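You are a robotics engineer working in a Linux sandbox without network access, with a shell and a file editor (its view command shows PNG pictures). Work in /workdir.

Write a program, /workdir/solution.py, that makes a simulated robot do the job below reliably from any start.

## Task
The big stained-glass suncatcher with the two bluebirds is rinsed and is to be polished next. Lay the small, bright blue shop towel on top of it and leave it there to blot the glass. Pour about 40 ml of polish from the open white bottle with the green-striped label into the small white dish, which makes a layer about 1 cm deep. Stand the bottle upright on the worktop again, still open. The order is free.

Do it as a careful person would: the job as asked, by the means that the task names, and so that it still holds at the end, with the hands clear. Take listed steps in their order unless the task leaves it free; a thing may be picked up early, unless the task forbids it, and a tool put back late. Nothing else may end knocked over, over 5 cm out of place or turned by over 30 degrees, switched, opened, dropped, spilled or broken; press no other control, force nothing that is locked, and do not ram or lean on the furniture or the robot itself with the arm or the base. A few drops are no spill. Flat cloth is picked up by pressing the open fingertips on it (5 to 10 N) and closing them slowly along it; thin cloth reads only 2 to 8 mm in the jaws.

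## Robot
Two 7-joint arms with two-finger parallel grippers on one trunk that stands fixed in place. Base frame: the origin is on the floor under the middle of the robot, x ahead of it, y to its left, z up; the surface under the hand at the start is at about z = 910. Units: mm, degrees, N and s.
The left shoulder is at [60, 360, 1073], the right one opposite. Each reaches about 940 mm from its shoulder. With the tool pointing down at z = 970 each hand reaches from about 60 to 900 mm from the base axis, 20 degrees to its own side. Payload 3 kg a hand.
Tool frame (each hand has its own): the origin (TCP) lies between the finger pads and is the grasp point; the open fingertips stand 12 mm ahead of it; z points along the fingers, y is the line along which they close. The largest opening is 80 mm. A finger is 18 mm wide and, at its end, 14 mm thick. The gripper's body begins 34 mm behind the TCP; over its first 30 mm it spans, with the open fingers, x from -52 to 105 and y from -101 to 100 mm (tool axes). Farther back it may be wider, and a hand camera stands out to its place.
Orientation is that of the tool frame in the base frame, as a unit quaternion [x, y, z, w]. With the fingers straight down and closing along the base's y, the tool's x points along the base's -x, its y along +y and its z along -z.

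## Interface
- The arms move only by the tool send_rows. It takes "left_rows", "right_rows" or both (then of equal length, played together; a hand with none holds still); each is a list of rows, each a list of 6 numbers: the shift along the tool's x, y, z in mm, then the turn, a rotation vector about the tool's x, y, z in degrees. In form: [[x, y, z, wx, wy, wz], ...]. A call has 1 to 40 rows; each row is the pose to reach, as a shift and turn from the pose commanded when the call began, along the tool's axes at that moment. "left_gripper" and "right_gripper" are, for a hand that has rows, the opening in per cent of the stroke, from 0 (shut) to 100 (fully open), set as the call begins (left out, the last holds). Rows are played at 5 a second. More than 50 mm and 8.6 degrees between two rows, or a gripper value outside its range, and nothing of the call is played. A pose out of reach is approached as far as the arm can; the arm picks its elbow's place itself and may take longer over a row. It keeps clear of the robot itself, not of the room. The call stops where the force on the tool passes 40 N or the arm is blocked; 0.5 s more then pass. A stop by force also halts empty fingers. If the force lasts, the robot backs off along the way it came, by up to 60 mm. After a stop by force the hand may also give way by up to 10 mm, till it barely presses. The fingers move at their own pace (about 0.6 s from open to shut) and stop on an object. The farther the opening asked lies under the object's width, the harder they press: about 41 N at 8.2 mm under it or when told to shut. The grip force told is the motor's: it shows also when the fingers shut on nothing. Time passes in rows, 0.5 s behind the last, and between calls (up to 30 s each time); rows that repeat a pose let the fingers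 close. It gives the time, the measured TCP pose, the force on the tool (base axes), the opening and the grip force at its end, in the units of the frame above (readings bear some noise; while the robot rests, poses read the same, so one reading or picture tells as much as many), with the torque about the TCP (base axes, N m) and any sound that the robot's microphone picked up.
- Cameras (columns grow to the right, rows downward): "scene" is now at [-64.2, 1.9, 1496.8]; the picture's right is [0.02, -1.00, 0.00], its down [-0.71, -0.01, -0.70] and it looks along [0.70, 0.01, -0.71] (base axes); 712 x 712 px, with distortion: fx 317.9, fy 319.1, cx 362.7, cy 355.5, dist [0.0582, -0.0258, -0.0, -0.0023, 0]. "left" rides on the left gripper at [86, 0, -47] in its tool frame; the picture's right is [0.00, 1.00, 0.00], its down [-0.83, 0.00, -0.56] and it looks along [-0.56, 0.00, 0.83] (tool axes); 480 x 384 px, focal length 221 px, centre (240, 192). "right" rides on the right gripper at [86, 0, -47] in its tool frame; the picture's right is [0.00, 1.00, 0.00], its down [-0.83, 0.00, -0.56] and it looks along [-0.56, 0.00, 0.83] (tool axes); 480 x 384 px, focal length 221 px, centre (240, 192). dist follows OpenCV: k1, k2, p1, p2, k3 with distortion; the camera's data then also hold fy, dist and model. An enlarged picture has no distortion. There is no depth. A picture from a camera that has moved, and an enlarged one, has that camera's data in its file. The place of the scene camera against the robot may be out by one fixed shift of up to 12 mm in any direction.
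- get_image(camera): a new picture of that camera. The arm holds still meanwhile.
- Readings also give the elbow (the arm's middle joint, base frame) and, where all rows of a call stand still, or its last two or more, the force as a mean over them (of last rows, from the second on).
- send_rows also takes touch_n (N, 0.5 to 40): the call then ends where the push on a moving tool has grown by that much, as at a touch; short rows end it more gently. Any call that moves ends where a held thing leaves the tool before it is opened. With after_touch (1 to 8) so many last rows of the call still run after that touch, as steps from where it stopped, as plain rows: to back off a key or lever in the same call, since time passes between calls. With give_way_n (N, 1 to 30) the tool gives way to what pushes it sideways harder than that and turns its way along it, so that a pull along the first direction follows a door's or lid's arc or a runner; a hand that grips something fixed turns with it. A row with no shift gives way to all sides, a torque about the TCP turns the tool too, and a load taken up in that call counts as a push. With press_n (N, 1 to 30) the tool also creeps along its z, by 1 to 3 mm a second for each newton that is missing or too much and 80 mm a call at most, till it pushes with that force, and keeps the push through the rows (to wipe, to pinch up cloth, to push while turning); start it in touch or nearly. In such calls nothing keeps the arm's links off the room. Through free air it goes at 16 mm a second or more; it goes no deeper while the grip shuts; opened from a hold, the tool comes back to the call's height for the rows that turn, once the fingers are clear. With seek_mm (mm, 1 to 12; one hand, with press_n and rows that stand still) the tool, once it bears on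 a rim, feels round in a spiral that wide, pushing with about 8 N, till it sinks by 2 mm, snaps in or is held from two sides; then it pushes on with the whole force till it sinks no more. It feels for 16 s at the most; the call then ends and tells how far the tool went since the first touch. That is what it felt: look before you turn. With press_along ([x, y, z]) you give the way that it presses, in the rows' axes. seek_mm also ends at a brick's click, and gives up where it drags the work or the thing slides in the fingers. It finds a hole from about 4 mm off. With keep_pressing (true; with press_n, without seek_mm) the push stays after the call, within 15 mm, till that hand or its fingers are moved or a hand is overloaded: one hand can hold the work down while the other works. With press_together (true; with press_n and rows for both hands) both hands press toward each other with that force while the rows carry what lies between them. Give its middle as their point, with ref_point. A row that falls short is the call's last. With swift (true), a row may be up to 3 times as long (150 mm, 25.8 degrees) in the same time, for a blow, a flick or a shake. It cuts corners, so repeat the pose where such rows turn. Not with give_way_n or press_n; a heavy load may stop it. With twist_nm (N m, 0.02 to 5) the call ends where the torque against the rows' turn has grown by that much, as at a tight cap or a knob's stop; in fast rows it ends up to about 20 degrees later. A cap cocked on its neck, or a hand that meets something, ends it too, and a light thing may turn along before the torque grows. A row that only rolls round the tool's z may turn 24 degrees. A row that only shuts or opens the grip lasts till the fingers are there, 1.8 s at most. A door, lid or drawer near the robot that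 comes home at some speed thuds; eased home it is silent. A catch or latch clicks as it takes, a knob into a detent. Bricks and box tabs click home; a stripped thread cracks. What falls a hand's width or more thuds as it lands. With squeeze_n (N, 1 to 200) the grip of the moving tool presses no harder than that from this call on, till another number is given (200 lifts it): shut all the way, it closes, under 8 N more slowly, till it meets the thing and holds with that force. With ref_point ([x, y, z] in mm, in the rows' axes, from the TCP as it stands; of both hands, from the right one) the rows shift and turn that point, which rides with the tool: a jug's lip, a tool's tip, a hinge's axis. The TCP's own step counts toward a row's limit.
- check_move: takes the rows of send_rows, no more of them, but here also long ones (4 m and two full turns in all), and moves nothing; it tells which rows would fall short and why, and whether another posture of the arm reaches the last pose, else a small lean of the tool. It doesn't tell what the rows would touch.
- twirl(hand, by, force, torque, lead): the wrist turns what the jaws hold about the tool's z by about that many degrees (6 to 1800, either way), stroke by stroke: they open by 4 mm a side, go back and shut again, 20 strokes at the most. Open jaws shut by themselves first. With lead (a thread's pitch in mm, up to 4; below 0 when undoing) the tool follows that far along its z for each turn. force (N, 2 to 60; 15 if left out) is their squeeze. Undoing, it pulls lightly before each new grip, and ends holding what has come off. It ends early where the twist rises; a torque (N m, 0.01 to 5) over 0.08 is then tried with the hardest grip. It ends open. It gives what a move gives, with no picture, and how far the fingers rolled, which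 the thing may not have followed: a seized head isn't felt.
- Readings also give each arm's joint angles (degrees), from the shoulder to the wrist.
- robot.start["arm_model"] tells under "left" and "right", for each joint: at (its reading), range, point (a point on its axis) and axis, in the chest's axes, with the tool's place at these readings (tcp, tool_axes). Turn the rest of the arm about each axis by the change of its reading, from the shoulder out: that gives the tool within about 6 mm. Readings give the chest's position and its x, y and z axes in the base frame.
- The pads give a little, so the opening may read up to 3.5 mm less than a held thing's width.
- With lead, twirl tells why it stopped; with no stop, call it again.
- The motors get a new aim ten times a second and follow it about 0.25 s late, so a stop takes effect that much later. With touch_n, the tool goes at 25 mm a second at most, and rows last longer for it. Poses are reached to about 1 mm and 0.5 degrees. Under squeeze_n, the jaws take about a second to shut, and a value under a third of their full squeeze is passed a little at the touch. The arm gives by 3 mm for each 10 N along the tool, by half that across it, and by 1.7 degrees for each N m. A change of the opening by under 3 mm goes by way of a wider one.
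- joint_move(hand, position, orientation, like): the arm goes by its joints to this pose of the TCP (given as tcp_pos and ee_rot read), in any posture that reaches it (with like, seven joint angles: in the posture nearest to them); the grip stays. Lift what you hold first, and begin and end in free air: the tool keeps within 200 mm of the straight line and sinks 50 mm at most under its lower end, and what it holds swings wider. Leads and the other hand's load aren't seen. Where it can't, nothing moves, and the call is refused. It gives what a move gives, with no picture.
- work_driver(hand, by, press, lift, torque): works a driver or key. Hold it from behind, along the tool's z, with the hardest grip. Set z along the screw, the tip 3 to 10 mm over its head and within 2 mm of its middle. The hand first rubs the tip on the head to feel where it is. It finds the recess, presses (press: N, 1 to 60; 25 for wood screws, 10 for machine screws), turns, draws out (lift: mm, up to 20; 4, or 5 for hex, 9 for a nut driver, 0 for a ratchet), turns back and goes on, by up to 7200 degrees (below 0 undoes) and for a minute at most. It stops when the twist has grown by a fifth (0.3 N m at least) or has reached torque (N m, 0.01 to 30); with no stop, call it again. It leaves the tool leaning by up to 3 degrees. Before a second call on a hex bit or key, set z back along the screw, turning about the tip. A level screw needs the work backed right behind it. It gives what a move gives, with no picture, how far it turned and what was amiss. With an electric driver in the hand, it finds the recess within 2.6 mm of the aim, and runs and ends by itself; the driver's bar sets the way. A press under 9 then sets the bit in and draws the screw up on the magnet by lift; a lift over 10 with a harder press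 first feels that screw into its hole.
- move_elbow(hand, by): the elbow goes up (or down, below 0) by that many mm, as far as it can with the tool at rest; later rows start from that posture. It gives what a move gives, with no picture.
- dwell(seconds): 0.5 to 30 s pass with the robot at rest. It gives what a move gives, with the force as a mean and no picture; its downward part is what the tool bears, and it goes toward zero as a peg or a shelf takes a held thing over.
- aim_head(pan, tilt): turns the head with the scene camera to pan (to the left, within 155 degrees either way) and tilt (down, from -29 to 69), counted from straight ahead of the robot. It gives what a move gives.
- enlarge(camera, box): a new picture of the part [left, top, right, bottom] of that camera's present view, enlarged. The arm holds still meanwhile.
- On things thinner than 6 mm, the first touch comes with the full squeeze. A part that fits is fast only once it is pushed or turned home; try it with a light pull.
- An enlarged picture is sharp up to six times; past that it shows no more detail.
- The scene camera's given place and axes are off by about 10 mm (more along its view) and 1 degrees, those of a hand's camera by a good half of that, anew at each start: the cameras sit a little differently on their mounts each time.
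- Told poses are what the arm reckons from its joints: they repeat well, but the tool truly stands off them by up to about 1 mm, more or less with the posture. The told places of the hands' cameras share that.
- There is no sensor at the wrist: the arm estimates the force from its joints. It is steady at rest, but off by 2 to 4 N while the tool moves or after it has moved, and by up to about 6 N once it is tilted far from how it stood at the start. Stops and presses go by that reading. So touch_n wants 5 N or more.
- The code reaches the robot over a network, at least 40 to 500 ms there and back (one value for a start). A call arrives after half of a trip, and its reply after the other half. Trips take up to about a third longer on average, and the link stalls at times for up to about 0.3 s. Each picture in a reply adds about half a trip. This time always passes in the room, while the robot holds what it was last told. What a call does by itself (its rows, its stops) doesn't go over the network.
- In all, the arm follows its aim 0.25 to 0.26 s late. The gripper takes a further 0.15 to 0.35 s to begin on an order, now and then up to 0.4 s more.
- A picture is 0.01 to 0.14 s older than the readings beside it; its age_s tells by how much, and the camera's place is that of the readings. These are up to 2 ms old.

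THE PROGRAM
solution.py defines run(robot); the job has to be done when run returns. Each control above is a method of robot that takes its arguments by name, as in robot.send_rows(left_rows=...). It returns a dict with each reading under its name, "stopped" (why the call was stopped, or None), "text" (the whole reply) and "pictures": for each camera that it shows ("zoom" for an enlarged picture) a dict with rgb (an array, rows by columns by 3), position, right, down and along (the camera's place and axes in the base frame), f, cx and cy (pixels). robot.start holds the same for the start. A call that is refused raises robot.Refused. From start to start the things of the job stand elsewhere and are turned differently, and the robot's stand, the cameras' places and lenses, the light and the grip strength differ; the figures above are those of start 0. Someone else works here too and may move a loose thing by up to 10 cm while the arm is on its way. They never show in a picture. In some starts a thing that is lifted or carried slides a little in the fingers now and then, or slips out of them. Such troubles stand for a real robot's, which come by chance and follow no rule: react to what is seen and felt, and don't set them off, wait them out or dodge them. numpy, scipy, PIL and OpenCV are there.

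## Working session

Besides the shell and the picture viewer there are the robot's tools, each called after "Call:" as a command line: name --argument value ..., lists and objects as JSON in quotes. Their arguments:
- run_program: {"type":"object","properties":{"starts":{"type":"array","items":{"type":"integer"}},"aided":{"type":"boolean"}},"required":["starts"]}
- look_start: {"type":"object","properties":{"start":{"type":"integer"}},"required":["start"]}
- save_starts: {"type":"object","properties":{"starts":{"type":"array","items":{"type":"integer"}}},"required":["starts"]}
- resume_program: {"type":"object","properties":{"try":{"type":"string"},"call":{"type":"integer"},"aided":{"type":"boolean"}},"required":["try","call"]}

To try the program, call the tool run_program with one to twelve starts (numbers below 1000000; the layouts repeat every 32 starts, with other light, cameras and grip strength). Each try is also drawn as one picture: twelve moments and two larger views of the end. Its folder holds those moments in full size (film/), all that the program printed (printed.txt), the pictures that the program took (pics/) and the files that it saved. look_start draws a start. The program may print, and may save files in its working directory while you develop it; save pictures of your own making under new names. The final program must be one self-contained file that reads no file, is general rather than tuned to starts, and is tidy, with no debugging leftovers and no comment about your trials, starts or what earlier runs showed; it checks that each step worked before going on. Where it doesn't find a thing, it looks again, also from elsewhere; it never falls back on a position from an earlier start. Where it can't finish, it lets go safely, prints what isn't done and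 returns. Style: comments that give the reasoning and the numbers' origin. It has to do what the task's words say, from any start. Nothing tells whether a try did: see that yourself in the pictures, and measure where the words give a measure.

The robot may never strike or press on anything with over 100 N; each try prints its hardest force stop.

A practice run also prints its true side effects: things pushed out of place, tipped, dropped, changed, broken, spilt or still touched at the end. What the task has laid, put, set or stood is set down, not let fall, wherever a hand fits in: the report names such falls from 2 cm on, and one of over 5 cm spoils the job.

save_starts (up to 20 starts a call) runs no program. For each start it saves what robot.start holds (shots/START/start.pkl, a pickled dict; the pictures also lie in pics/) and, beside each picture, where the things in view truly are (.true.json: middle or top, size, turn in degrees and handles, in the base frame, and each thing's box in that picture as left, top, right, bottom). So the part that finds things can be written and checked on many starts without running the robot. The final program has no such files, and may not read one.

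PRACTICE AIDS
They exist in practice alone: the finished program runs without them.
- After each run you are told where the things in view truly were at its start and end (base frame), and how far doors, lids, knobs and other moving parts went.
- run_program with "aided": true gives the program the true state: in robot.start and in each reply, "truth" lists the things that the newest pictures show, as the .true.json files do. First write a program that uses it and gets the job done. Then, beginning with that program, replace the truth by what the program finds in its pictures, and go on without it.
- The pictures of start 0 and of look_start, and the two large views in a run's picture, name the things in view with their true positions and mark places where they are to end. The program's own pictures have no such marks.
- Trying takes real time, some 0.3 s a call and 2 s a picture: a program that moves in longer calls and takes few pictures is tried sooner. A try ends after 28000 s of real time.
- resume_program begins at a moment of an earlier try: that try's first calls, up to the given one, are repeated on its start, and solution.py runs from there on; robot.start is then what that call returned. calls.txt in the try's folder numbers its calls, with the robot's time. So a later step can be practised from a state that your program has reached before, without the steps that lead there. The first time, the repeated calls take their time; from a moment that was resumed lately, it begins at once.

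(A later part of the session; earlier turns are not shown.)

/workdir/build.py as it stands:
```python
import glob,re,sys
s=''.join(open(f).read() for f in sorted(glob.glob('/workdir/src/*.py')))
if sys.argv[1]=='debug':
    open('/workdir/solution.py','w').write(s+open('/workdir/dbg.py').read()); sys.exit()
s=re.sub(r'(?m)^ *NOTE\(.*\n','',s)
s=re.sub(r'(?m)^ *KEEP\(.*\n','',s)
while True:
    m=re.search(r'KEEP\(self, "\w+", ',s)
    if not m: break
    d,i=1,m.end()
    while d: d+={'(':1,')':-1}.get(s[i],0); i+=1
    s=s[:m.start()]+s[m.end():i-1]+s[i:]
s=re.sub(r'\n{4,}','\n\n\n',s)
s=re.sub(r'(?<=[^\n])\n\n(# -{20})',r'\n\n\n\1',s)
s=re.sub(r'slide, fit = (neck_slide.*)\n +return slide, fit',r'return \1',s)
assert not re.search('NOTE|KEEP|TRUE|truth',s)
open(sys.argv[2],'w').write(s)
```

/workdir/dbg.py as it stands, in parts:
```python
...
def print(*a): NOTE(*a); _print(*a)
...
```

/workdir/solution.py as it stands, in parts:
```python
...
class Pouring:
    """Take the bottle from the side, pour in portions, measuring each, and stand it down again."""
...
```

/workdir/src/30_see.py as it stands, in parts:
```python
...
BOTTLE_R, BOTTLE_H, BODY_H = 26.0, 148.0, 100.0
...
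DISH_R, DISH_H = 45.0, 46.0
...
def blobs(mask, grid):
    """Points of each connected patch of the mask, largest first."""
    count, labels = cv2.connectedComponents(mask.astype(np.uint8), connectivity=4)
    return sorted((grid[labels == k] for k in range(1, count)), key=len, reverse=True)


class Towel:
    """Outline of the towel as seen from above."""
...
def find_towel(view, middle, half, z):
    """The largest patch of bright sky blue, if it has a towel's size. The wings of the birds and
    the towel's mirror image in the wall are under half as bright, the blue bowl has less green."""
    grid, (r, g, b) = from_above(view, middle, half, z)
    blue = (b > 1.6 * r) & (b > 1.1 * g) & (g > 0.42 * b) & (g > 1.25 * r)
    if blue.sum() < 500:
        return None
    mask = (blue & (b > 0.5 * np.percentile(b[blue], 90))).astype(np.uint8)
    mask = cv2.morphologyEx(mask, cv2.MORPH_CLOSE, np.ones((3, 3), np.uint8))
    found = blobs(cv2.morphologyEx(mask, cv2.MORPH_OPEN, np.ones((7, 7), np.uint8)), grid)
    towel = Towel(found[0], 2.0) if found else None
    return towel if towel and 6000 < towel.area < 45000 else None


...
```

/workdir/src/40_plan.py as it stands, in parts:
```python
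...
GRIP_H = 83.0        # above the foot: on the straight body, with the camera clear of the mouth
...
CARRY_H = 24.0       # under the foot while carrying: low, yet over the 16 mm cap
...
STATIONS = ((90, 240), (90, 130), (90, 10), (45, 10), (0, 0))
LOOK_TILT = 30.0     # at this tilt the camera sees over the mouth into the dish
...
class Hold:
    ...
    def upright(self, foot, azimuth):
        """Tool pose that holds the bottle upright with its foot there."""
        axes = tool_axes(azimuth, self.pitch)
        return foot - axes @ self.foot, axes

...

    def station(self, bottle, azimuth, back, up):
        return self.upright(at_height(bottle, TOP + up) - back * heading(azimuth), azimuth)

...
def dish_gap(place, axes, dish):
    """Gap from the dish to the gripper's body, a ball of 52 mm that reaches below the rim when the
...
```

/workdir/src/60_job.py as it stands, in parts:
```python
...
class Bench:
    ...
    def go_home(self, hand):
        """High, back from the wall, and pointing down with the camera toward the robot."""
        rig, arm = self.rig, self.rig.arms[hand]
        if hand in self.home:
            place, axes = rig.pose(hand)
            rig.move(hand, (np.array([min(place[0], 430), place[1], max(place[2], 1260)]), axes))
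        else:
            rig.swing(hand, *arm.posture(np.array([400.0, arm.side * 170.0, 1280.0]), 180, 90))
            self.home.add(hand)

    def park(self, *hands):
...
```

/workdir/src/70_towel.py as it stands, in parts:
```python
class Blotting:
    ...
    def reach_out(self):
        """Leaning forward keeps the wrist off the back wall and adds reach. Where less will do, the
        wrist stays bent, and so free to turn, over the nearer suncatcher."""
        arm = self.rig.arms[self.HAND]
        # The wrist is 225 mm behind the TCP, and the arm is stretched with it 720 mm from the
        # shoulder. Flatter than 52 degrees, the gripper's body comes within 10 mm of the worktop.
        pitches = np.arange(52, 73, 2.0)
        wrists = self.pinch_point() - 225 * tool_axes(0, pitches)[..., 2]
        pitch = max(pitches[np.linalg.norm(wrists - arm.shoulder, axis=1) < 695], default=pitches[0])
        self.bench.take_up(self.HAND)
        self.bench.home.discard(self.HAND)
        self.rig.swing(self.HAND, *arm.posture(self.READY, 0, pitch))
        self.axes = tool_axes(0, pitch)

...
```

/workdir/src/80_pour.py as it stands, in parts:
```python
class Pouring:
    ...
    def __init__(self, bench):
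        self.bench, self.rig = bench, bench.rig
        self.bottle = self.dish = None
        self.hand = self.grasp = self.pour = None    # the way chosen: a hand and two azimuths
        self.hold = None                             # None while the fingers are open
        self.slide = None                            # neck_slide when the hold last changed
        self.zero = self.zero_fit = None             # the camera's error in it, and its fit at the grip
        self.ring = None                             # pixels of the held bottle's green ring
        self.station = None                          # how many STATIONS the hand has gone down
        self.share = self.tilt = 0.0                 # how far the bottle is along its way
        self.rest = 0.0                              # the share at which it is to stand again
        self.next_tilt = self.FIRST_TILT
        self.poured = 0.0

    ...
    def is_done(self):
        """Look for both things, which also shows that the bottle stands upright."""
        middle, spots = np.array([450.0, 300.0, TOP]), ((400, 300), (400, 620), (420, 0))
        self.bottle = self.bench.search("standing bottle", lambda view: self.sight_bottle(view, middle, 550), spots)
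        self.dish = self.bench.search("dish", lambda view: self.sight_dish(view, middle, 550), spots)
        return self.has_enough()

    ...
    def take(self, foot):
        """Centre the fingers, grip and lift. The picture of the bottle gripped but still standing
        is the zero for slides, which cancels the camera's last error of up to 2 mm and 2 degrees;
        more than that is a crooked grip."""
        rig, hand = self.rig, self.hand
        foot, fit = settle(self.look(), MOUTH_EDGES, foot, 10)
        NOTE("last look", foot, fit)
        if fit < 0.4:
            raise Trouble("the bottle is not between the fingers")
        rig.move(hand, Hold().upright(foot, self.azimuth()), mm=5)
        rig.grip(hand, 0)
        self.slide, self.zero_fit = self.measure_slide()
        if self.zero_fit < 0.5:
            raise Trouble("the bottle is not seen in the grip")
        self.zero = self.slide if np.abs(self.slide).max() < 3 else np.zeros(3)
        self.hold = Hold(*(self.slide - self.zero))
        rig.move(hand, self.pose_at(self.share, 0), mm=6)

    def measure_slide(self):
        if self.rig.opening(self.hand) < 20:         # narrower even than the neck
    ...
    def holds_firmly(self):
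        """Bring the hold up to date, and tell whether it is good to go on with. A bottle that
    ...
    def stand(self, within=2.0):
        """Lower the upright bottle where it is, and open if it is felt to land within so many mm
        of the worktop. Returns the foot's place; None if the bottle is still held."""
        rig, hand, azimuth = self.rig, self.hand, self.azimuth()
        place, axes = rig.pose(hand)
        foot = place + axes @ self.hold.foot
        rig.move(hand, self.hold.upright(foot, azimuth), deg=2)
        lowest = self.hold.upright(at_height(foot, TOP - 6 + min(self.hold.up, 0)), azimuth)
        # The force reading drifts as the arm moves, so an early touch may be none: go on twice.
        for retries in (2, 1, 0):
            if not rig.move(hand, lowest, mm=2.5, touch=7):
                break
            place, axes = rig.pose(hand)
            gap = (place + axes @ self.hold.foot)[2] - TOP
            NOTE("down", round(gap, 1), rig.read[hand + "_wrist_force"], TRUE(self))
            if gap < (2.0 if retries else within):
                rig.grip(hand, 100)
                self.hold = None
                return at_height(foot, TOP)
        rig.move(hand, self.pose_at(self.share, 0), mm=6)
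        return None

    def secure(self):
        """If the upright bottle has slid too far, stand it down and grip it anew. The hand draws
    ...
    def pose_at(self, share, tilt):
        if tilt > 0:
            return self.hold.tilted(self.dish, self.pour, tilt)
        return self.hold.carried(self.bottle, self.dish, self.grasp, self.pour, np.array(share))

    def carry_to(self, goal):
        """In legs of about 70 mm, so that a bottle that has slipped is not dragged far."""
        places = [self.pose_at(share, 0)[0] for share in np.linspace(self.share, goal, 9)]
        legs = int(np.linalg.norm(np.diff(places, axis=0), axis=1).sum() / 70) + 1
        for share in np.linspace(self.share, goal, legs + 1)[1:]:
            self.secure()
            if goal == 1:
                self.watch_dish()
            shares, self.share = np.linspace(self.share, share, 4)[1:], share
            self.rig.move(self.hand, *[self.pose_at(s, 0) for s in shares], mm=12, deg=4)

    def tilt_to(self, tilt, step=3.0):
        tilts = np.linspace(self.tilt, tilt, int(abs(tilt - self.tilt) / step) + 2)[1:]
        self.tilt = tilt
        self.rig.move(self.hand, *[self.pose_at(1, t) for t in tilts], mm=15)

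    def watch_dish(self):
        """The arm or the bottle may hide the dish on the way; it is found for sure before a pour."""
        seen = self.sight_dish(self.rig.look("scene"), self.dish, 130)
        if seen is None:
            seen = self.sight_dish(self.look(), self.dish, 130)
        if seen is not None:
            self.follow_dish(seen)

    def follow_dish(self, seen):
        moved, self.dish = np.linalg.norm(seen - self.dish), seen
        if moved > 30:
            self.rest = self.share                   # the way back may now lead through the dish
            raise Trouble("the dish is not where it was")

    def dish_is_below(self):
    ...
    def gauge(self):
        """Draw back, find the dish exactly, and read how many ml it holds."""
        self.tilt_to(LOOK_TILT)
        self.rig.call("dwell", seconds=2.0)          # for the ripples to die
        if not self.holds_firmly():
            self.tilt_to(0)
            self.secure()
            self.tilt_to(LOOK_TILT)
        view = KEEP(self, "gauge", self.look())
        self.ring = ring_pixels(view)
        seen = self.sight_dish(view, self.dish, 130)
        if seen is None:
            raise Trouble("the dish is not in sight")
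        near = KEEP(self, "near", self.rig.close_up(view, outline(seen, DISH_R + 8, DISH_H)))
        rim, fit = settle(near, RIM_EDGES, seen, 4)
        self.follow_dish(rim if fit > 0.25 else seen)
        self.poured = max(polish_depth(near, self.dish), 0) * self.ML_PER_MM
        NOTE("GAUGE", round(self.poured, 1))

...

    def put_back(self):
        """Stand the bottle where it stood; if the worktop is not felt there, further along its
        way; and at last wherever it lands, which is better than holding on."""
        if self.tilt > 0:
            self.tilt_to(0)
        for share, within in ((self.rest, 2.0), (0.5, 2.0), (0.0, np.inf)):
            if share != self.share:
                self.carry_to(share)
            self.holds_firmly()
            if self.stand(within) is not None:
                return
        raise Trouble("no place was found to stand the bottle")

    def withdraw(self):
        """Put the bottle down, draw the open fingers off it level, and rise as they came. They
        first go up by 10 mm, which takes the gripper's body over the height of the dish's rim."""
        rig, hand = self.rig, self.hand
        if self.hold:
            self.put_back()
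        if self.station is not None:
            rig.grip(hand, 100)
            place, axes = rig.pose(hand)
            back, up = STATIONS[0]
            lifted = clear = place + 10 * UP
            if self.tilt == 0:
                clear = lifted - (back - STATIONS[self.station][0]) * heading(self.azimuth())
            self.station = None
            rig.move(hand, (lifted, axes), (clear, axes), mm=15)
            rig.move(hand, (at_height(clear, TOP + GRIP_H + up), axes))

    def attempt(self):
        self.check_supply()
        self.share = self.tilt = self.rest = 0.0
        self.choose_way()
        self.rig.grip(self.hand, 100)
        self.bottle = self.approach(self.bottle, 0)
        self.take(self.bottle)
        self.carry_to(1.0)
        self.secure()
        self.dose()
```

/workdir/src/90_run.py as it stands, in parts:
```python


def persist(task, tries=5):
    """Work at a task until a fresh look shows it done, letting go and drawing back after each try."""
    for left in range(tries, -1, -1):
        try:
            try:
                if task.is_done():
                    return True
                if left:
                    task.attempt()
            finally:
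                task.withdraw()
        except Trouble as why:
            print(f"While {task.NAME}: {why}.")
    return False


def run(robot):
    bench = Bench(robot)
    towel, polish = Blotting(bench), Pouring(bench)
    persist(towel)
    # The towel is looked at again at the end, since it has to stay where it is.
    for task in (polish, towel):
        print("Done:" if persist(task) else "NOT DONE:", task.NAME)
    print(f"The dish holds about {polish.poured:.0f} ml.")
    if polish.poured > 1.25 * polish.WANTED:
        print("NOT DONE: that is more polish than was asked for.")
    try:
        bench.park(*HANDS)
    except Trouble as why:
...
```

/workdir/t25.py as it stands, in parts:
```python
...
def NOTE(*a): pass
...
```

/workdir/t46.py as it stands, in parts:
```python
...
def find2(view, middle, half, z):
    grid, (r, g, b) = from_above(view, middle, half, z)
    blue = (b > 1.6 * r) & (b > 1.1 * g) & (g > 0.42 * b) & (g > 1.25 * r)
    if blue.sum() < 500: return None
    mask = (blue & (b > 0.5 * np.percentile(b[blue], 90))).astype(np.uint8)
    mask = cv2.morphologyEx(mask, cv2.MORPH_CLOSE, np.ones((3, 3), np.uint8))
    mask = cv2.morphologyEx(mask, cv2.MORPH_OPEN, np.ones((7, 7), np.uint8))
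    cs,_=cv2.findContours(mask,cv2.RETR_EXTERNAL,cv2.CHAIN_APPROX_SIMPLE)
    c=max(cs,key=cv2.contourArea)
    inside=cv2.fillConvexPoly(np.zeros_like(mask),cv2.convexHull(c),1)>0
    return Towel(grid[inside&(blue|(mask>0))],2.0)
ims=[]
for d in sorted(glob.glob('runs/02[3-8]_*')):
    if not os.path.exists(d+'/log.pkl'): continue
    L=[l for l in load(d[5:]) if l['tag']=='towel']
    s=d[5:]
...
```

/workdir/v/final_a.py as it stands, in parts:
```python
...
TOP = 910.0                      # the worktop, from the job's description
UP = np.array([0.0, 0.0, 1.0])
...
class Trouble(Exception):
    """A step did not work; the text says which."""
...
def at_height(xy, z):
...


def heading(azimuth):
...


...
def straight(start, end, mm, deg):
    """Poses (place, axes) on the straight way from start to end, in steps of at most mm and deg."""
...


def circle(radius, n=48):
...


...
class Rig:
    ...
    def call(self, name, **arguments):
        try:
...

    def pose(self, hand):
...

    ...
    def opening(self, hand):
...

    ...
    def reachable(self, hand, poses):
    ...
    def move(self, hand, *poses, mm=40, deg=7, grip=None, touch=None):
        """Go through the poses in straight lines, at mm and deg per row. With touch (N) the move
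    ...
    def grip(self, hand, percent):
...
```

View /workdir/v/tw.png

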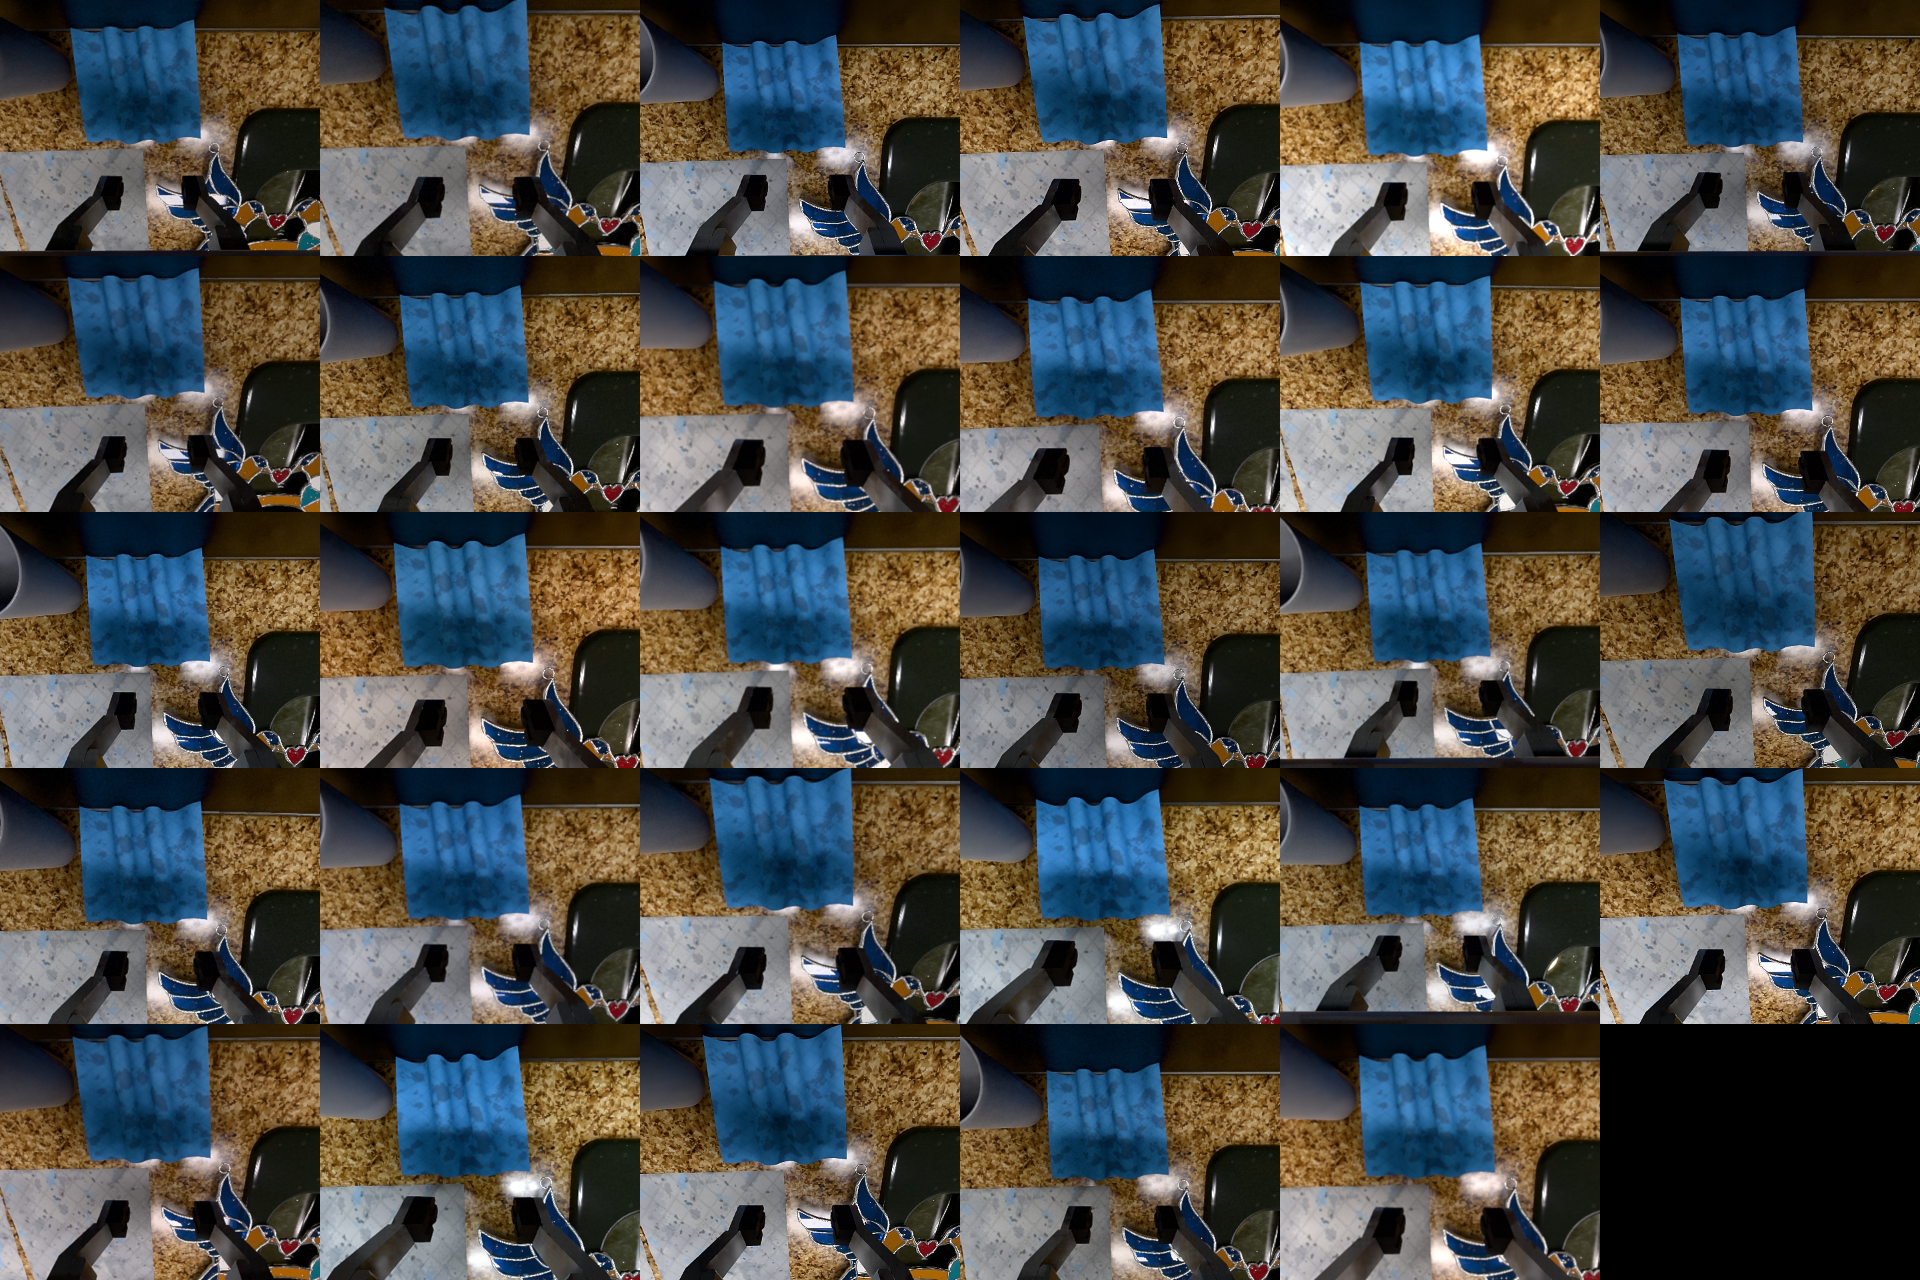

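```bash
cd /workdir && cp -r src src_old4 && python - <<'E'
import re
def sub(f,a,b):
    s=open(f).read(); assert s.count(a)==1,(f,a,s.count(a)); open(f,'w').write(s.replace(a,b))

sub('src/30_see.py','''    found = blobs(cv2.morphologyEx(mask, cv2.MORPH_OPEN, np.ones((7, 7), np.uint8)), grid)
    towel = Towel(found[0], 2.0) if found else None
    return towel if towel and 6000 < towel.area < 45000 else None
''','''    mask = cv2.morphologyEx(mask, cv2.MORPH_OPEN, np.ones((7, 7), np.uint8))
    patches, _ = cv2.findContours(mask, cv2.RETR_EXTERNAL, cv2.CHAIN_APPROX_SIMPLE)
    if not patches:
        return None
    # The hand's shadow cuts a notch into the patch, so within its hull dark blue counts too.
    hull = cv2.fillConvexPoly(np.zeros_like(mask), cv2.convexHull(max(patches, key=cv2.contourArea)), 1)
    towel = Towel(grid[(hull & (mask | blue)) > 0], 2.0)
    return towel if 6000 < towel.area < 45000 else None
''')

sub('src/70_towel.py','np.arange(52, 73, 2.0)','np.arange(52, 69, 2.0)')

sub('src/60_job.py','''            rig.move(hand, (np.array([min(place[0], 430), place[1], max(place[2], 1260)]), axes))
        else:
''','''            rig.move(hand, (np.array([min(place[0], 430), place[1], max(place[2], 1260)]), axes))
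        elif rig.opening(hand) < 70:
            raise Trouble(f"the {hand} hand has not let go")
        else:
''')

sub('src/90_run.py','''        try:
            try:
                if task.is_done():
                    return True
                if left:
                    task.attempt()
            finally:
                task.withdraw()
        except''','''        try:
            task.withdraw()
            if task.is_done():
                return True
            if left:
                task.attempt()
        except''')

f='src/80_pour.py'
sub(f,'''        self.rest = 0.0                              # the share at which it is to stand again
''','''        self.strayed = None                          # the dish's place, if it has left that way
''')
sub(f,'''        rig.move(hand, self.pose_at(self.share, 0), mm=6)
        return None
''','''        rig.move(hand, self.hold.upright(at_height(foot, TOP + CARRY_H), azimuth), mm=6)
        return None
''')
sub(f,'''            if goal == 1:
                self.watch_dish()
''','''            self.watch_dish()
''')
sub(f,'''        moved, self.dish = np.linalg.norm(seen - self.dish), seen
        if moved > 30:
            self.rest = self.share                   # the way back may now lead through the dish
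            raise Trouble("the dish is not where it was")
''','''        """The way has about 30 mm of reach and room to spare; beyond that it is planned anew."""
        if np.linalg.norm(seen - self.dish) > 30:
            self.strayed = seen
            raise Trouble("the dish is not where it was")
        self.dish = seen
''')
sub(f,'''        self.tilt_to(LOOK_TILT)
        self.rig.call("dwell", seconds=2.0)          # for the ripples to die
        if not self.holds_firmly():
            self.tilt_to(0)
            self.secure()
            self.tilt_to(LOOK_TILT)
''','''        for retries in (1, 0):
            self.tilt_to(LOOK_TILT)
            self.rig.call("dwell", seconds=2.0)      # for the ripples to die
            if not self.holds_firmly() and retries:
                self.tilt_to(0)
                self.secure()
            else:
                break
''')
s=open(f).read()
a=s.index('    def put_back(self):'); b=s.index('    def attempt(self):')
s=s[:a]+'''    def put_back(self):
        """Stand the bottle where it stood, if the way there still holds."""
        try:
            if self.strayed is None:
                if self.tilt > 0:
                    self.tilt_to(0)
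                self.carry_to(0.0)
                self.holds_firmly()
                self.stand()
        except Trouble as why:
            print(f"On the way back: {why}.")
        if self.hold:
            self.stand_nearby()

    def stand_nearby(self):
        """Stand the bottle at the first place round its present share of the way that is within
        reach, no nearer to the worktop's edge, clear of the dish and felt to be level. At last it
        goes down wherever it is, which is better than holding on."""
        rig, hand, azimuth = self.rig, self.hand, self.azimuth()
        dishes = [self.dish] if self.strayed is None else [self.dish, self.strayed]
        place, axes = self.pose_at(self.share, 0)
        middle = place + axes @ self.hold.foot
        for foot in (middle, *(middle + circle(45, 8)), *(middle + circle(90, 12))):
            goal = self.hold.upright(foot, azimuth)
            way = [rig.pose(hand)] + straight(rig.pose(hand), goal, 10, 3)
            if (foot[0] >= min(middle[0], 330) and all(self.hold.clears(way, dish) for dish in dishes)
                    and rig.reachable(hand, [goal, (goal[0] - CARRY_H * UP, goal[1])])):
                rig.move(hand, goal, mm=10, deg=3)
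                self.holds_firmly()
                if self.stand() is not None:
                    return
        if self.stand(within=np.inf) is None:
            raise Trouble("no place was found to stand the bottle")

    def withdraw(self):
        """Put the bottle down, draw the open fingers off it level, and rise as they came. They
        first go up by 10 mm, which takes the gripper's body over the height of the dish's rim."""
        rig, hand = self.rig, self.hand
        if self.hold:
            self.put_back()
        if self.station is not None:
            rig.grip(hand, 100)
            place, axes = rig.pose(hand)
            back, up = STATIONS[0]
            lifted = clear = place + 10 * UP
            if self.tilt == 0:
                clear = lifted - (back - STATIONS[self.station][0]) * heading(self.azimuth())
            self.station = 0                         # should this fall short, the hand next only rises
            rig.move(hand, (lifted, axes), (clear, axes), mm=15)
            self.station = None
            rig.move(hand, (at_height(clear, TOP + GRIP_H + up), axes))

'''+s[b:]
open(f,'w').write(s)
sub(f,'''        self.share = self.tilt = self.rest = 0.0
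''','''        self.share = self.tilt = 0.0
        self.strayed = None
''')
sub(f,'''        rig.move(hand, self.hold.upright(foot, azimuth), deg=2)
''','''        rig.move(hand, self.hold.upright(foot, azimuth), deg=2)
        self.tilt = 0.0
''')
sub('src/40_plan.py','''    def station(self, bottle''','''    def clears(self, poses, dish):
        """Whether the bottle and the hand keep 8 mm from the dish on this way, or draw away to that."""
        places, axes = map(np.array, zip(*poses))
        at_rim = places + axes @ (self.foot + (DISH_H - CARRY_H) * self.axis) - dish
        gaps = np.minimum(np.linalg.norm(at_rim[:, :2], axis=1) - DISH_R - BOTTLE_R, dish_gap(places, axes, dish) + 5)
        return gaps.min() > min(gaps[0] - 1, 8) and gaps[-1] > 8

    def station(self, bottle''')
E
sed -n '/def stand(/,/def secure/p' src/80_pour.py
```

```text
    def stand(self, within=2.0):
        """Lower the upright bottle where it is, and open if it is felt to land within so many mm
        of the worktop. Returns the foot's place; None if the bottle is still held."""
        rig, hand, azimuth = self.rig, self.hand, self.azimuth()
        place, axes = rig.pose(hand)
        foot = place + axes @ self.hold.foot
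        rig.move(hand, self.hold.upright(foot, azimuth), deg=2)
        self.tilt = 0.0
        lowest = self.hold.upright(at_height(foot, TOP - 6 + min(self.hold.up, 0)), azimuth)
        # The force reading drifts as the arm moves, so an early touch may be none: go on twice.
        for retries in (2, 1, 0):
            if not rig.move(hand, lowest, mm=2.5, touch=7):
                break
            place, axes = rig.pose(hand)
            gap = (place + axes @ self.hold.foot)[2] - TOP
            NOTE("down", round(gap, 1), rig.read[hand + "_wrist_force"], TRUE(self))
            if gap < (2.0 if retries else within):
                rig.grip(hand, 100)
                self.hold = None
                return at_height(foot, TOP)
        rig.move(hand, self.hold.upright(at_height(foot, TOP + CARRY_H), azimuth), mm=6)
        return None

    def secure(self):
```

```bash
cd /workdir && sed -i 's/dish_gap(places, axes, dish) + 5)/dish_gap(places, axes, dish))/' src/40_plan.py && cat > inj2.py <<'E'

_fd=Pouring.follow_dish
def _f(self,seen):
    if not hasattr(self,'inj'):
        self.rng=np.random.default_rng(int(abs(self.rig.robot.start['right_tcp_pos'][0]*10))); self.inj=int(self.rng.integers(1,3))
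    if self.tilt==LOOK_TILT:
        self.inj-=1
        if self.inj==0:
            a=self.rng.uniform(-110,110); self.dish=self.dish+self.rng.uniform(55,90)*heading(self.pour+a); NOTE('INJ dish at gauge',round(a),self.dish,seen)
    return _fd(self,seen)
Pouring.follow_dish=_f
_st=Pouring.stand
def _s(self,*a,**k):
    r=_st(self,*a,**k); NOTE('stood',r); return r
Pouring.stand=_s
E
python build.py debug && cat inj2.py >> solution.py && python -c "import ast;ast.parse(open('solution.py').read())"
```

```text
(no output)
```

Call:
run_program --starts '[170,177,163,45,42,56]'

```text
start 170: the program ran to its end; ended at 452 s after 320 calls; force stops 0; side effects: none; picture: runs/030_start170/film.png
truly, at the start (base frame, mm): shop towel middle [861.0, -14.0, 919.0], its own corners [[791.0, 64.0, 916.0], [796.0, -98.0, 922.0], [934.0, -77.0, 937.0], [931.0, 60.0, 925.0]], 82% lying open; bluebird suncatcher middle [663.0, -232.0, 923.0], turned -88.0 degrees; polish bottle middle [303.0, 65.0, 984.0], turned -89.0 degrees; polish dish middle [339.0, 350.0, 933.0], turned 31.0 degrees; granite worktop top [580.0, 572.0, 910.0], turned -90.0 degrees; fresh paper towel middle [827.0, -150.0, 1393.0], its own corners [[809.0, -37.0, 1289.0], [808.0, -263.0, 1289.0], [895.0, -263.0, 1446.0], [895.0, -37.0, 1446.0]], 42% lying open; stained paper towel middle [640.0, 332.0, 911.0], its own corners [[504.0, 450.0, 910.0], [498.0, 222.0, 910.0], [776.0, 214.0, 911.0], [782.0, 442.0, 910.0]], 100% lying open; heart suncatcher middle [543.0, 520.0, 912.0], turned -82.0 degrees; stained paper towel middle [635.0, 95.0, 911.0], its own corners [[493.0, 205.0, 910.0], [499.0, -22.0, 911.0], [777.0, -15.0, 912.0], [771.0, 212.0, 911.0]], 100% lying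 open; polish bottle cap middle [350.0, 0.0, 918.0], turned -90.0 degrees; mixer tap spout middle [702.0, -425.0, 1188.0], turned to 0.0 degrees (shut 0.0, open 60.0); star suncatcher middle [697.0, 523.0, 912.0], turned -76.0 degrees; leaf suncatcher middle [569.0, 634.0, 912.0], turned -96.0 degrees
truly, at the end (base frame, mm): shop towel middle [655.0, -229.0, 933.0], its own corners [[570.0, -173.0, 940.0], [598.0, -305.0, 937.0], [737.0, -290.0, 926.0], [707.0, -146.0, 944.0]], 77% lying open; bluebird suncatcher middle [663.0, -232.0, 923.0], turned -88.0 degrees; polish bottle middle [443.0, 292.0, 984.0], turned -93.0 degrees; polish dish middle [339.0, 350.0, 933.0], turned 31.0 degrees; granite worktop top [580.0, 572.0, 910.0], turned -90.0 degrees; mixer tap spout middle [702.0, -425.0, 1188.0], turned to 0.0 degrees (shut 0.0, open 60.0); bottle cap middle [486.0, -758.0, 939.0], turned -152.0 degrees
truly, parts that move: mixer tap spout turns from 0 (shut) to 60 (open) degrees: 0 at the start, 0 to 0 on the way, 0 at the end; towel unit drawer slides from 0 (shut) to 475 (open) mm: 0 at the start, 0 to 0 on the way, 0 at the end; tap lever turns from 0 (shut) to 40 (open) degrees: 0 at the start, 0 to 0 on the way, 0 at the end; supply unit drawer slides from 0 (shut) to 475 (open) mm: 0 at the start, 0 to 0 on the way, 0 at the end
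While pouring the polish and standing the bottle up again: the dish is not where it was.
While pouring the polish and standing the bottle up again: the right hand did not reach its pose.
While pouring the polish and standing the bottle up again: the right hand did not reach its pose.
The bottle slid in the fingers; gripping it anew.
Done: pouring the polish and standing the bottle up again
Done: laying the towel on the suncatcher
The dish holds about 39 ml.
plan 0.87 right 150.0 150.0  | 0.0 | at 82.0 True | plan 0.84 right 132.0 150.0  | 0.0 | at 82.0 True | 0.0 | at 86.5 False | 0.0 | at 86.5 True | 18.4 | at 89.5 False | 18.8 | at 89.5 True | 39.2

start 177: the program ran to its end; ended at 420 s after 276 calls; force stops 0; side effects: none; picture: runs/030_start177/film.png
truly, at the start (base frame, mm): shop towel middle [911.0, 36.0, 919.0], its own corners [[841.0, 114.0, 916.0], [846.0, -48.0, 922.0], [984.0, -27.0, 937.0], [981.0, 110.0, 925.0]], 82% lying open; bluebird suncatcher middle [713.0, -182.0, 923.0], turned -88.0 degrees; polish bottle middle [418.0, 289.0, 984.0], turned 15.0 degrees; polish dish middle [441.0, 499.0, 933.0], turned -65.0 degrees; granite worktop top [630.0, 622.0, 910.0], turned -90.0 degrees; fresh paper towel middle [877.0, -100.0, 1393.0], its own corners [[859.0, 13.0, 1289.0], [858.0, -213.0, 1289.0], [945.0, -213.0, 1446.0], [945.0, 13.0, 1446.0]], 42% lying open; polish bottle cap middle [400.0, 50.0, 918.0], turned -90.0 degrees; stained paper towel middle [685.0, 145.0, 911.0], its own corners [[543.0, 255.0, 910.0], [549.0, 28.0, 911.0], [827.0, 35.0, 912.0], [821.0, 262.0, 911.0]], 100% lying open; mixer tap spout middle [752.0, -375.0, 1188.0], turned to 0.0 degrees (shut 0.0, open 60.0); heart suncatcher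 middle [593.0, 570.0, 912.0], turned -82.0 degrees; stained paper towel middle [690.0, 382.0, 911.0], its own corners [[554.0, 499.0, 910.0], [548.0, 272.0, 910.0], [826.0, 264.0, 911.0], [832.0, 492.0, 910.0]], 100% lying open
truly, at the end (base frame, mm): shop towel middle [709.0, -174.0, 933.0], its own corners [[632.0, -107.0, 946.0], [643.0, -245.0, 934.0], [783.0, -245.0, 930.0], [772.0, -98.0, 944.0]], 78% lying open; bluebird suncatcher middle [713.0, -182.0, 923.0], turned -88.0 degrees; polish bottle middle [554.0, 484.0, 984.0], turned 15.0 degrees; polish dish middle [441.0, 499.0, 933.0], turned -65.0 degrees; granite worktop top [630.0, 622.0, 910.0], turned -90.0 degrees; bottle cap middle [536.0, -708.0, 939.0], turned -152.0 degrees
truly, parts that move: mixer tap spout turns from 0 (shut) to 60 (open) degrees: 0 at the start, 0 to 0 on the way, 0 at the end; towel unit drawer slides from 0 (shut) to 475 (open) mm: 0 at the start, 0 to 0 on the way, 0 at the end; tap lever turns from 0 (shut) to 40 (open) degrees: 0 at the start, 0 to 0 on the way, 0 at the end; supply unit drawer slides from 0 (shut) to 475 (open) mm: 0 at the start, 0 to 0 on the way, 0 at the end; spray trigger turns from 0 (shut) to 20 (open) degrees: -0 at the start, -0 to -0 on the way, -0 at the end; light box power button slides from 0 (shut) to 2 (open) mm: -0 at the start, -0 to -0 on the way, -0 at the end
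While pouring the polish and standing the bottle up again: the dish is not where it was.
Done: pouring the polish and standing the bottle up again
Done: laying the towel on the suncatcher
The dish holds about 40 ml.
plan 1.03 left 135.0 135.0 [ | plan 1.0 left -105.0 -105.0  | 0.0 | at 82.0 True | 0.0 | at 86.5 True | 11.2 | at 90.4 True | 40.0

start 163: the program ran to its end; ended at 424 s after 255 calls; force stops 0; side effects: none; picture: runs/030_start163/film.png
truly, at the start (base frame, mm): shop towel middle [861.0, -14.0, 919.0], its own corners [[791.0, 64.0, 916.0], [796.0, -98.0, 922.0], [934.0, -76.0, 937.0], [931.0, 60.0, 925.0]], 82% lying open; bluebird suncatcher middle [663.0, -232.0, 923.0], turned -88.0 degrees; polish bottle middle [325.0, 225.0, 984.0], turned -62.0 degrees; polish dish middle [367.0, 356.0, 933.0], turned 80.0 degrees; granite worktop top [580.0, 573.0, 910.0], turned -90.0 degrees; heart suncatcher middle [543.0, 520.0, 912.0], turned -82.0 degrees; polish bottle cap middle [350.0, 0.0, 918.0], turned -90.0 degrees; stained paper towel middle [640.0, 332.0, 911.0], its own corners [[504.0, 450.0, 910.0], [498.0, 222.0, 910.0], [776.0, 214.0, 911.0], [782.0, 442.0, 910.0]], 100% lying open; star suncatcher middle [697.0, 523.0, 912.0], turned -76.0 degrees; stained paper towel middle [635.0, 95.0, 911.0], its own corners [[493.0, 205.0, 910.0], [499.0, -22.0, 911.0], [777.0, -15.0, 912.0], [771.0, 212.0, 911.0]], 100% lying open; leaf suncatcher middle [569.0, 635.0, 912.0], turned -96.0 degrees; fresh paper towel middle [827.0, -150.0, 1393.0], its own corners [[809.0, -37.0, 1289.0], [808.0, -263.0, 1289.0], [895.0, -263.0, 1446.0], [895.0, -37.0, 1446.0]], 42% lying open; flower suncatcher middle [721.0,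 648.0, 912.0], turned -110.0 degrees; diamond suncatcher middle [923.0, 280.0, 1434.0], turned -90.0 degrees; patina dish middle [865.0, 455.0, 933.0], turned -90.0 degrees; patina bottle cap middle [885.0, 193.0, 1053.0], turned -100.0 degrees
truly, at the end (base frame, mm): shop towel middle [658.0, -224.0, 934.0], its own corners [[577.0, -161.0, 944.0], [595.0, -296.0, 937.0], [734.0, -294.0, 930.0], [716.0, -143.0, 945.0]], 78% lying open; bluebird suncatcher middle [663.0, -232.0, 923.0], turned -88.0 degrees; polish bottle middle [463.0, 347.0, 984.0], turned -61.0 degrees; polish dish middle [367.0, 356.0, 933.0], turned 80.0 degrees; granite worktop top [580.0, 573.0, 910.0], turned -90.0 degrees; mixer tap spout middle [702.0, -425.0, 1188.0], turned to 0.0 degrees (shut 0.0, open 60.0); bottle cap middle [486.0, -758.0, 939.0], turned -152.0 degrees
truly, parts that move: mixer tap spout turns from 0 (shut) to 60 (open) degrees: 0 at the start, 0 to 0 on the way, 0 at the end; towel unit drawer slides from 0 (shut) to 475 (open) mm: 0 at the start, 0 to 0 on the way, 0 at the end; tap lever turns from 0 (shut) to 40 (open) degrees: 0 at the start, 0 to 0 on the way, 0 at the end; supply unit drawer slides from 0 (shut) to 475 (open) mm: 0 at the start, 0 to 0 on the way, 0 at the end
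While pouring the polish and standing the bottle up again: the dish is not where it was.
While pouring the polish and standing the bottle up again: the right hand did not reach its pose.
Done: pouring the polish and standing the bottle up again
Done: laying the towel on the suncatcher
The dish holds about 44 ml.
plan 0.81 right 135.0 135.0  | 0.4 | at 82.0 True | plan 0.78 right 117.0 135.0  | 0.4 | at 82.0 True | 1.2 | at 86.5 True | 14.8 | at 90.0 True | 44.0

start 45: the program ran to its end; ended at 378 s after 344 calls; force stops 0; side effects: none; picture: runs/030_start45/film.png
truly, at the start (base frame, mm): shop towel middle [911.0, -14.0, 919.0], its own corners [[841.0, 64.0, 916.0], [846.0, -98.0, 922.0], [984.0, -77.0, 937.0], [981.0, 60.0, 925.0]], 82% lying open; bluebird suncatcher middle [713.0, -232.0, 923.0], turned -88.0 degrees; polish bottle middle [477.0, 48.0, 984.0], turned 171.0 degrees; polish dish middle [408.0, 424.0, 933.0], turned -74.0 degrees; granite worktop top [630.0, 572.0, 910.0], turned -90.0 degrees; polish bottle cap middle [400.0, 0.0, 918.0], turned -90.0 degrees; stained paper towel middle [685.0, 95.0, 911.0], its own corners [[543.0, 205.0, 910.0], [549.0, -22.0, 911.0], [827.0, -15.0, 912.0], [821.0, 212.0, 911.0]], 100% lying open; heart suncatcher middle [593.0, 520.0, 912.0], turned -82.0 degrees; stained paper towel middle [690.0, 332.0, 911.0], its own corners [[554.0, 449.0, 910.0], [548.0, 222.0, 910.0], [826.0, 214.0, 911.0], [832.0, 442.0, 910.0]], 100% lying open; mixer tap spout middle [752.0, -425.0, 1188.0], turned to 0.0 degrees (shut 0.0, open 60.0)
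truly, at the end (base frame, mm): shop towel middle [707.0, -231.0, 933.0], its own corners [[623.0, -174.0, 939.0], [648.0, -304.0, 929.0], [786.0, -291.0, 924.0], [761.0, -151.0, 944.0]], 74% lying open; bluebird suncatcher middle [713.0, -232.0, 923.0], turned -88.0 degrees; polish bottle middle [397.0, 550.0, 984.0], turned 170.0 degrees; polish dish middle [408.0, 424.0, 933.0], turned -74.0 degrees; granite worktop top [630.0, 572.0, 910.0], turned -90.0 degrees; bottle cap middle [536.0, -758.0, 939.0], turned -152.0 degrees; mixer tap spout middle [752.0, -425.0, 1188.0], turned to 0.0 degrees (shut 0.0, open 60.0)
truly, parts that move: mixer tap spout turns from 0 (shut) to 60 (open) degrees: 0 at the start, 0 to 0 on the way, 0 at the end; towel unit drawer slides from 0 (shut) to 475 (open) mm: 0 at the start, 0 to 0 on the way, 0 at the end; tap lever turns from 0 (shut) to 40 (open) degrees: 0 at the start, 0 to 0 on the way, 0 at the end; supply unit drawer slides from 0 (shut) to 475 (open) mm: 0 at the start, 0 to 0 on the way, 0 at the end; top tool unit drawer slides from 0 (shut) to 475 (open) mm: 0 at the start, 0 to 0 on the way, 0 at the end
While pouring the polish and standing the bottle up again: the dish is not where it was.
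Done: pouring the polish and standing the bottle up again
Done: laying the towel on the suncatcher
The dish holds about 40 ml.
plan 0.71 left -120.0 -120.0 | 0.0 | at 82.0 True | plan 0.71 left -120.0 -120.0 | 0.0 | at 82.0 True | 0.0 | at 86.5 True | 16.4 | at 89.7 True | 40.4

start 42: the program ran to its end; ended at 319 s after 263 calls; force stops 0; side effects: none; picture: runs/030_start42/film.png
truly, at the start (base frame, mm): shop towel middle [861.0, -14.0, 919.0], its own corners [[791.0, 64.0, 916.0], [796.0, -98.0, 922.0], [934.0, -77.0, 937.0], [931.0, 60.0, 925.0]], 82% lying open; bluebird suncatcher middle [663.0, -232.0, 923.0], turned -88.0 degrees; polish bottle middle [303.0, 65.0, 984.0], turned -89.0 degrees; polish dish middle [339.0, 350.0, 933.0], turned 31.0 degrees; granite worktop top [580.0, 572.0, 910.0], turned -90.0 degrees; fresh paper towel middle [827.0, -150.0, 1393.0], its own corners [[809.0, -37.0, 1289.0], [808.0, -263.0, 1289.0], [895.0, -263.0, 1446.0], [895.0, -37.0, 1446.0]], 42% lying open; stained paper towel middle [635.0, 95.0, 911.0], its own corners [[493.0, 205.0, 910.0], [499.0, -22.0, 911.0], [777.0, -15.0, 912.0], [771.0, 212.0, 911.0]], 100% lying open; polish bottle cap middle [350.0, 0.0, 918.0], turned -90.0 degrees; mixer tap spout middle [702.0, -425.0, 1188.0], turned to 0.0 degrees (shut 0.0, open 60.0); stained paper towel middle [640.0, 332.0, 911.0], its own corners [[504.0, 450.0, 910.0], [498.0, 222.0, 910.0], [776.0, 214.0, 911.0], [782.0, 442.0, 910.0]], 100% lying open; heart suncatcher middle [543.0, 520.0, 912.0], turned -82.0 degrees
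truly, at the end (base frame, mm): shop towel middle [657.0, -230.0, 934.0], its own corners [[577.0, -169.0, 944.0], [595.0, -301.0, 934.0], [735.0, -295.0, 925.0], [715.0, -151.0, 945.0]], 76% lying open; bluebird suncatcher middle [663.0, -232.0, 923.0], turned -88.0 degrees; polish bottle middle [407.0, 288.0, 984.0], turned -89.0 degrees; polish dish middle [339.0, 350.0, 933.0], turned 31.0 degrees; granite worktop top [580.0, 572.0, 910.0], turned -90.0 degrees; mixer tap spout middle [702.0, -425.0, 1188.0], turned to 0.0 degrees (shut 0.0, open 60.0); bottle cap middle [486.0, -758.0, 939.0], turned -152.0 degrees
truly, parts that move: mixer tap spout turns from 0 (shut) to 60 (open) degrees: 0 at the start, 0 to 0 on the way, 0 at the end; towel unit drawer slides from 0 (shut) to 475 (open) mm: 0 at the start, 0 to 0 on the way, 0 at the end; tap lever turns from 0 (shut) to 40 (open) degrees: 0 at the start, 0 to 0 on the way, 0 at the end; supply unit drawer slides from 0 (shut) to 475 (open) mm: 0 at the start, 0 to 0 on the way, 0 at the end
While pouring the polish and standing the bottle up again: the dish is not where it was.
While pouring the polish and standing the bottle up again: the right hand did not reach its pose.
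Done: pouring the polish and standing the bottle up again
Done: laying the towel on the suncatcher
The dish holds about 39 ml.
plan 0.87 right 150.0 150.0  | plan 0.84 right 132.0 150.0  | 0.4 | at 82.0 True | 0.4 | at 86.5 True | 21.2 | at 89.1 True | 38.8

start 56: the program ran to its end; ended at 386 s after 269 calls; force stops 0; side effects: none; picture: runs/030_start56/film.png
truly, at the start (base frame, mm): shop towel middle [911.0, -64.0, 919.0], its own corners [[841.0, 14.0, 916.0], [846.0, -148.0, 922.0], [984.0, -127.0, 937.0], [981.0, 10.0, 925.0]], 82% lying open; bluebird suncatcher middle [713.0, -282.0, 923.0], turned -88.0 degrees; polish bottle middle [498.0, 129.0, 984.0], turned -107.0 degrees; polish dish middle [414.0, 428.0, 933.0], turned 8.0 degrees; granite worktop top [630.0, 522.0, 910.0], turned -90.0 degrees; fresh paper towel middle [877.0, -200.0, 1393.0], its own corners [[858.0, -87.0, 1289.0], [858.0, -313.0, 1289.0], [945.0, -313.0, 1446.0], [945.0, -87.0, 1446.0]], 42% lying open; mixer tap spout middle [752.0, -475.0, 1188.0], turned to 0.0 degrees (shut 0.0, open 60.0); polish bottle cap middle [400.0, -50.0, 918.0], turned -90.0 degrees; stained paper towel middle [685.0, 45.0, 911.0], its own corners [[543.0, 155.0, 910.0], [549.0, -72.0, 911.0], [827.0, -65.0, 912.0], [821.0, 162.0, 911.0]], 100% lying open; stained paper towel middle [690.0, 282.0, 911.0], its own corners [[554.0, 399.0, 910.0], [548.0, 172.0, 910.0], [826.0, 164.0, 911.0], [832.0, 392.0, 910.0]], 100% lying open; heart suncatcher middle [593.0, 470.0, 912.0], turned -82.0 degrees
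truly, at the end (base frame, mm): shop towel middle [711.0, -272.0, 933.0], its own corners [[637.0, -200.0, 943.0], [642.0, -343.0, 938.0], [782.0, -346.0, 931.0], [777.0, -199.0, 944.0]], 79% lying open; bluebird suncatcher middle [713.0, -282.0, 923.0], turned -88.0 degrees; polish bottle middle [513.0, 469.0, 984.0], turned -106.0 degrees; polish dish middle [414.0, 428.0, 933.0], turned 8.0 degrees; granite worktop top [630.0, 522.0, 910.0], turned -90.0 degrees; mixer tap spout middle [752.0, -475.0, 1188.0], turned to 0.0 degrees (shut 0.0, open 60.0)
truly, parts that move: mixer tap spout turns from 0 (shut) to 60 (open) degrees: 0 at the start, 0 to 0 on the way, 0 at the end; towel unit drawer slides from 0 (shut) to 475 (open) mm: 0 at the start, 0 to 0 on the way, 0 at the end; tap lever turns from 0 (shut) to 40 (open) degrees: 0 at the start, 0 to 0 on the way, 0 at the end; supply unit drawer slides from 0 (shut) to 475 (open) mm: 0 at the start, 0 to 0 on the way, 0 at the end; top tool unit drawer slides from 0 (shut) to 475 (open) mm: 0 at the start, 0 to 0 on the way, 0 at the end; spray trigger turns from 0 (shut) to 20 (open) degrees: -0 at the start, -0 to -0 on the way, -0 at the end
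While pouring the polish and standing the bottle up again: the dish is not where it was.
Done: pouring the polish and standing the bottle up again
Done: laying the towel on the suncatcher
The dish holds about 41 ml.
plan 0.74 left -120.0 -120.0 | plan 0.74 left -120.0 -120.0 | 0.0 | at 82.0 True | 0.0 | at 86.5 True | 16.8 | at 89.7 True | 41.2
```

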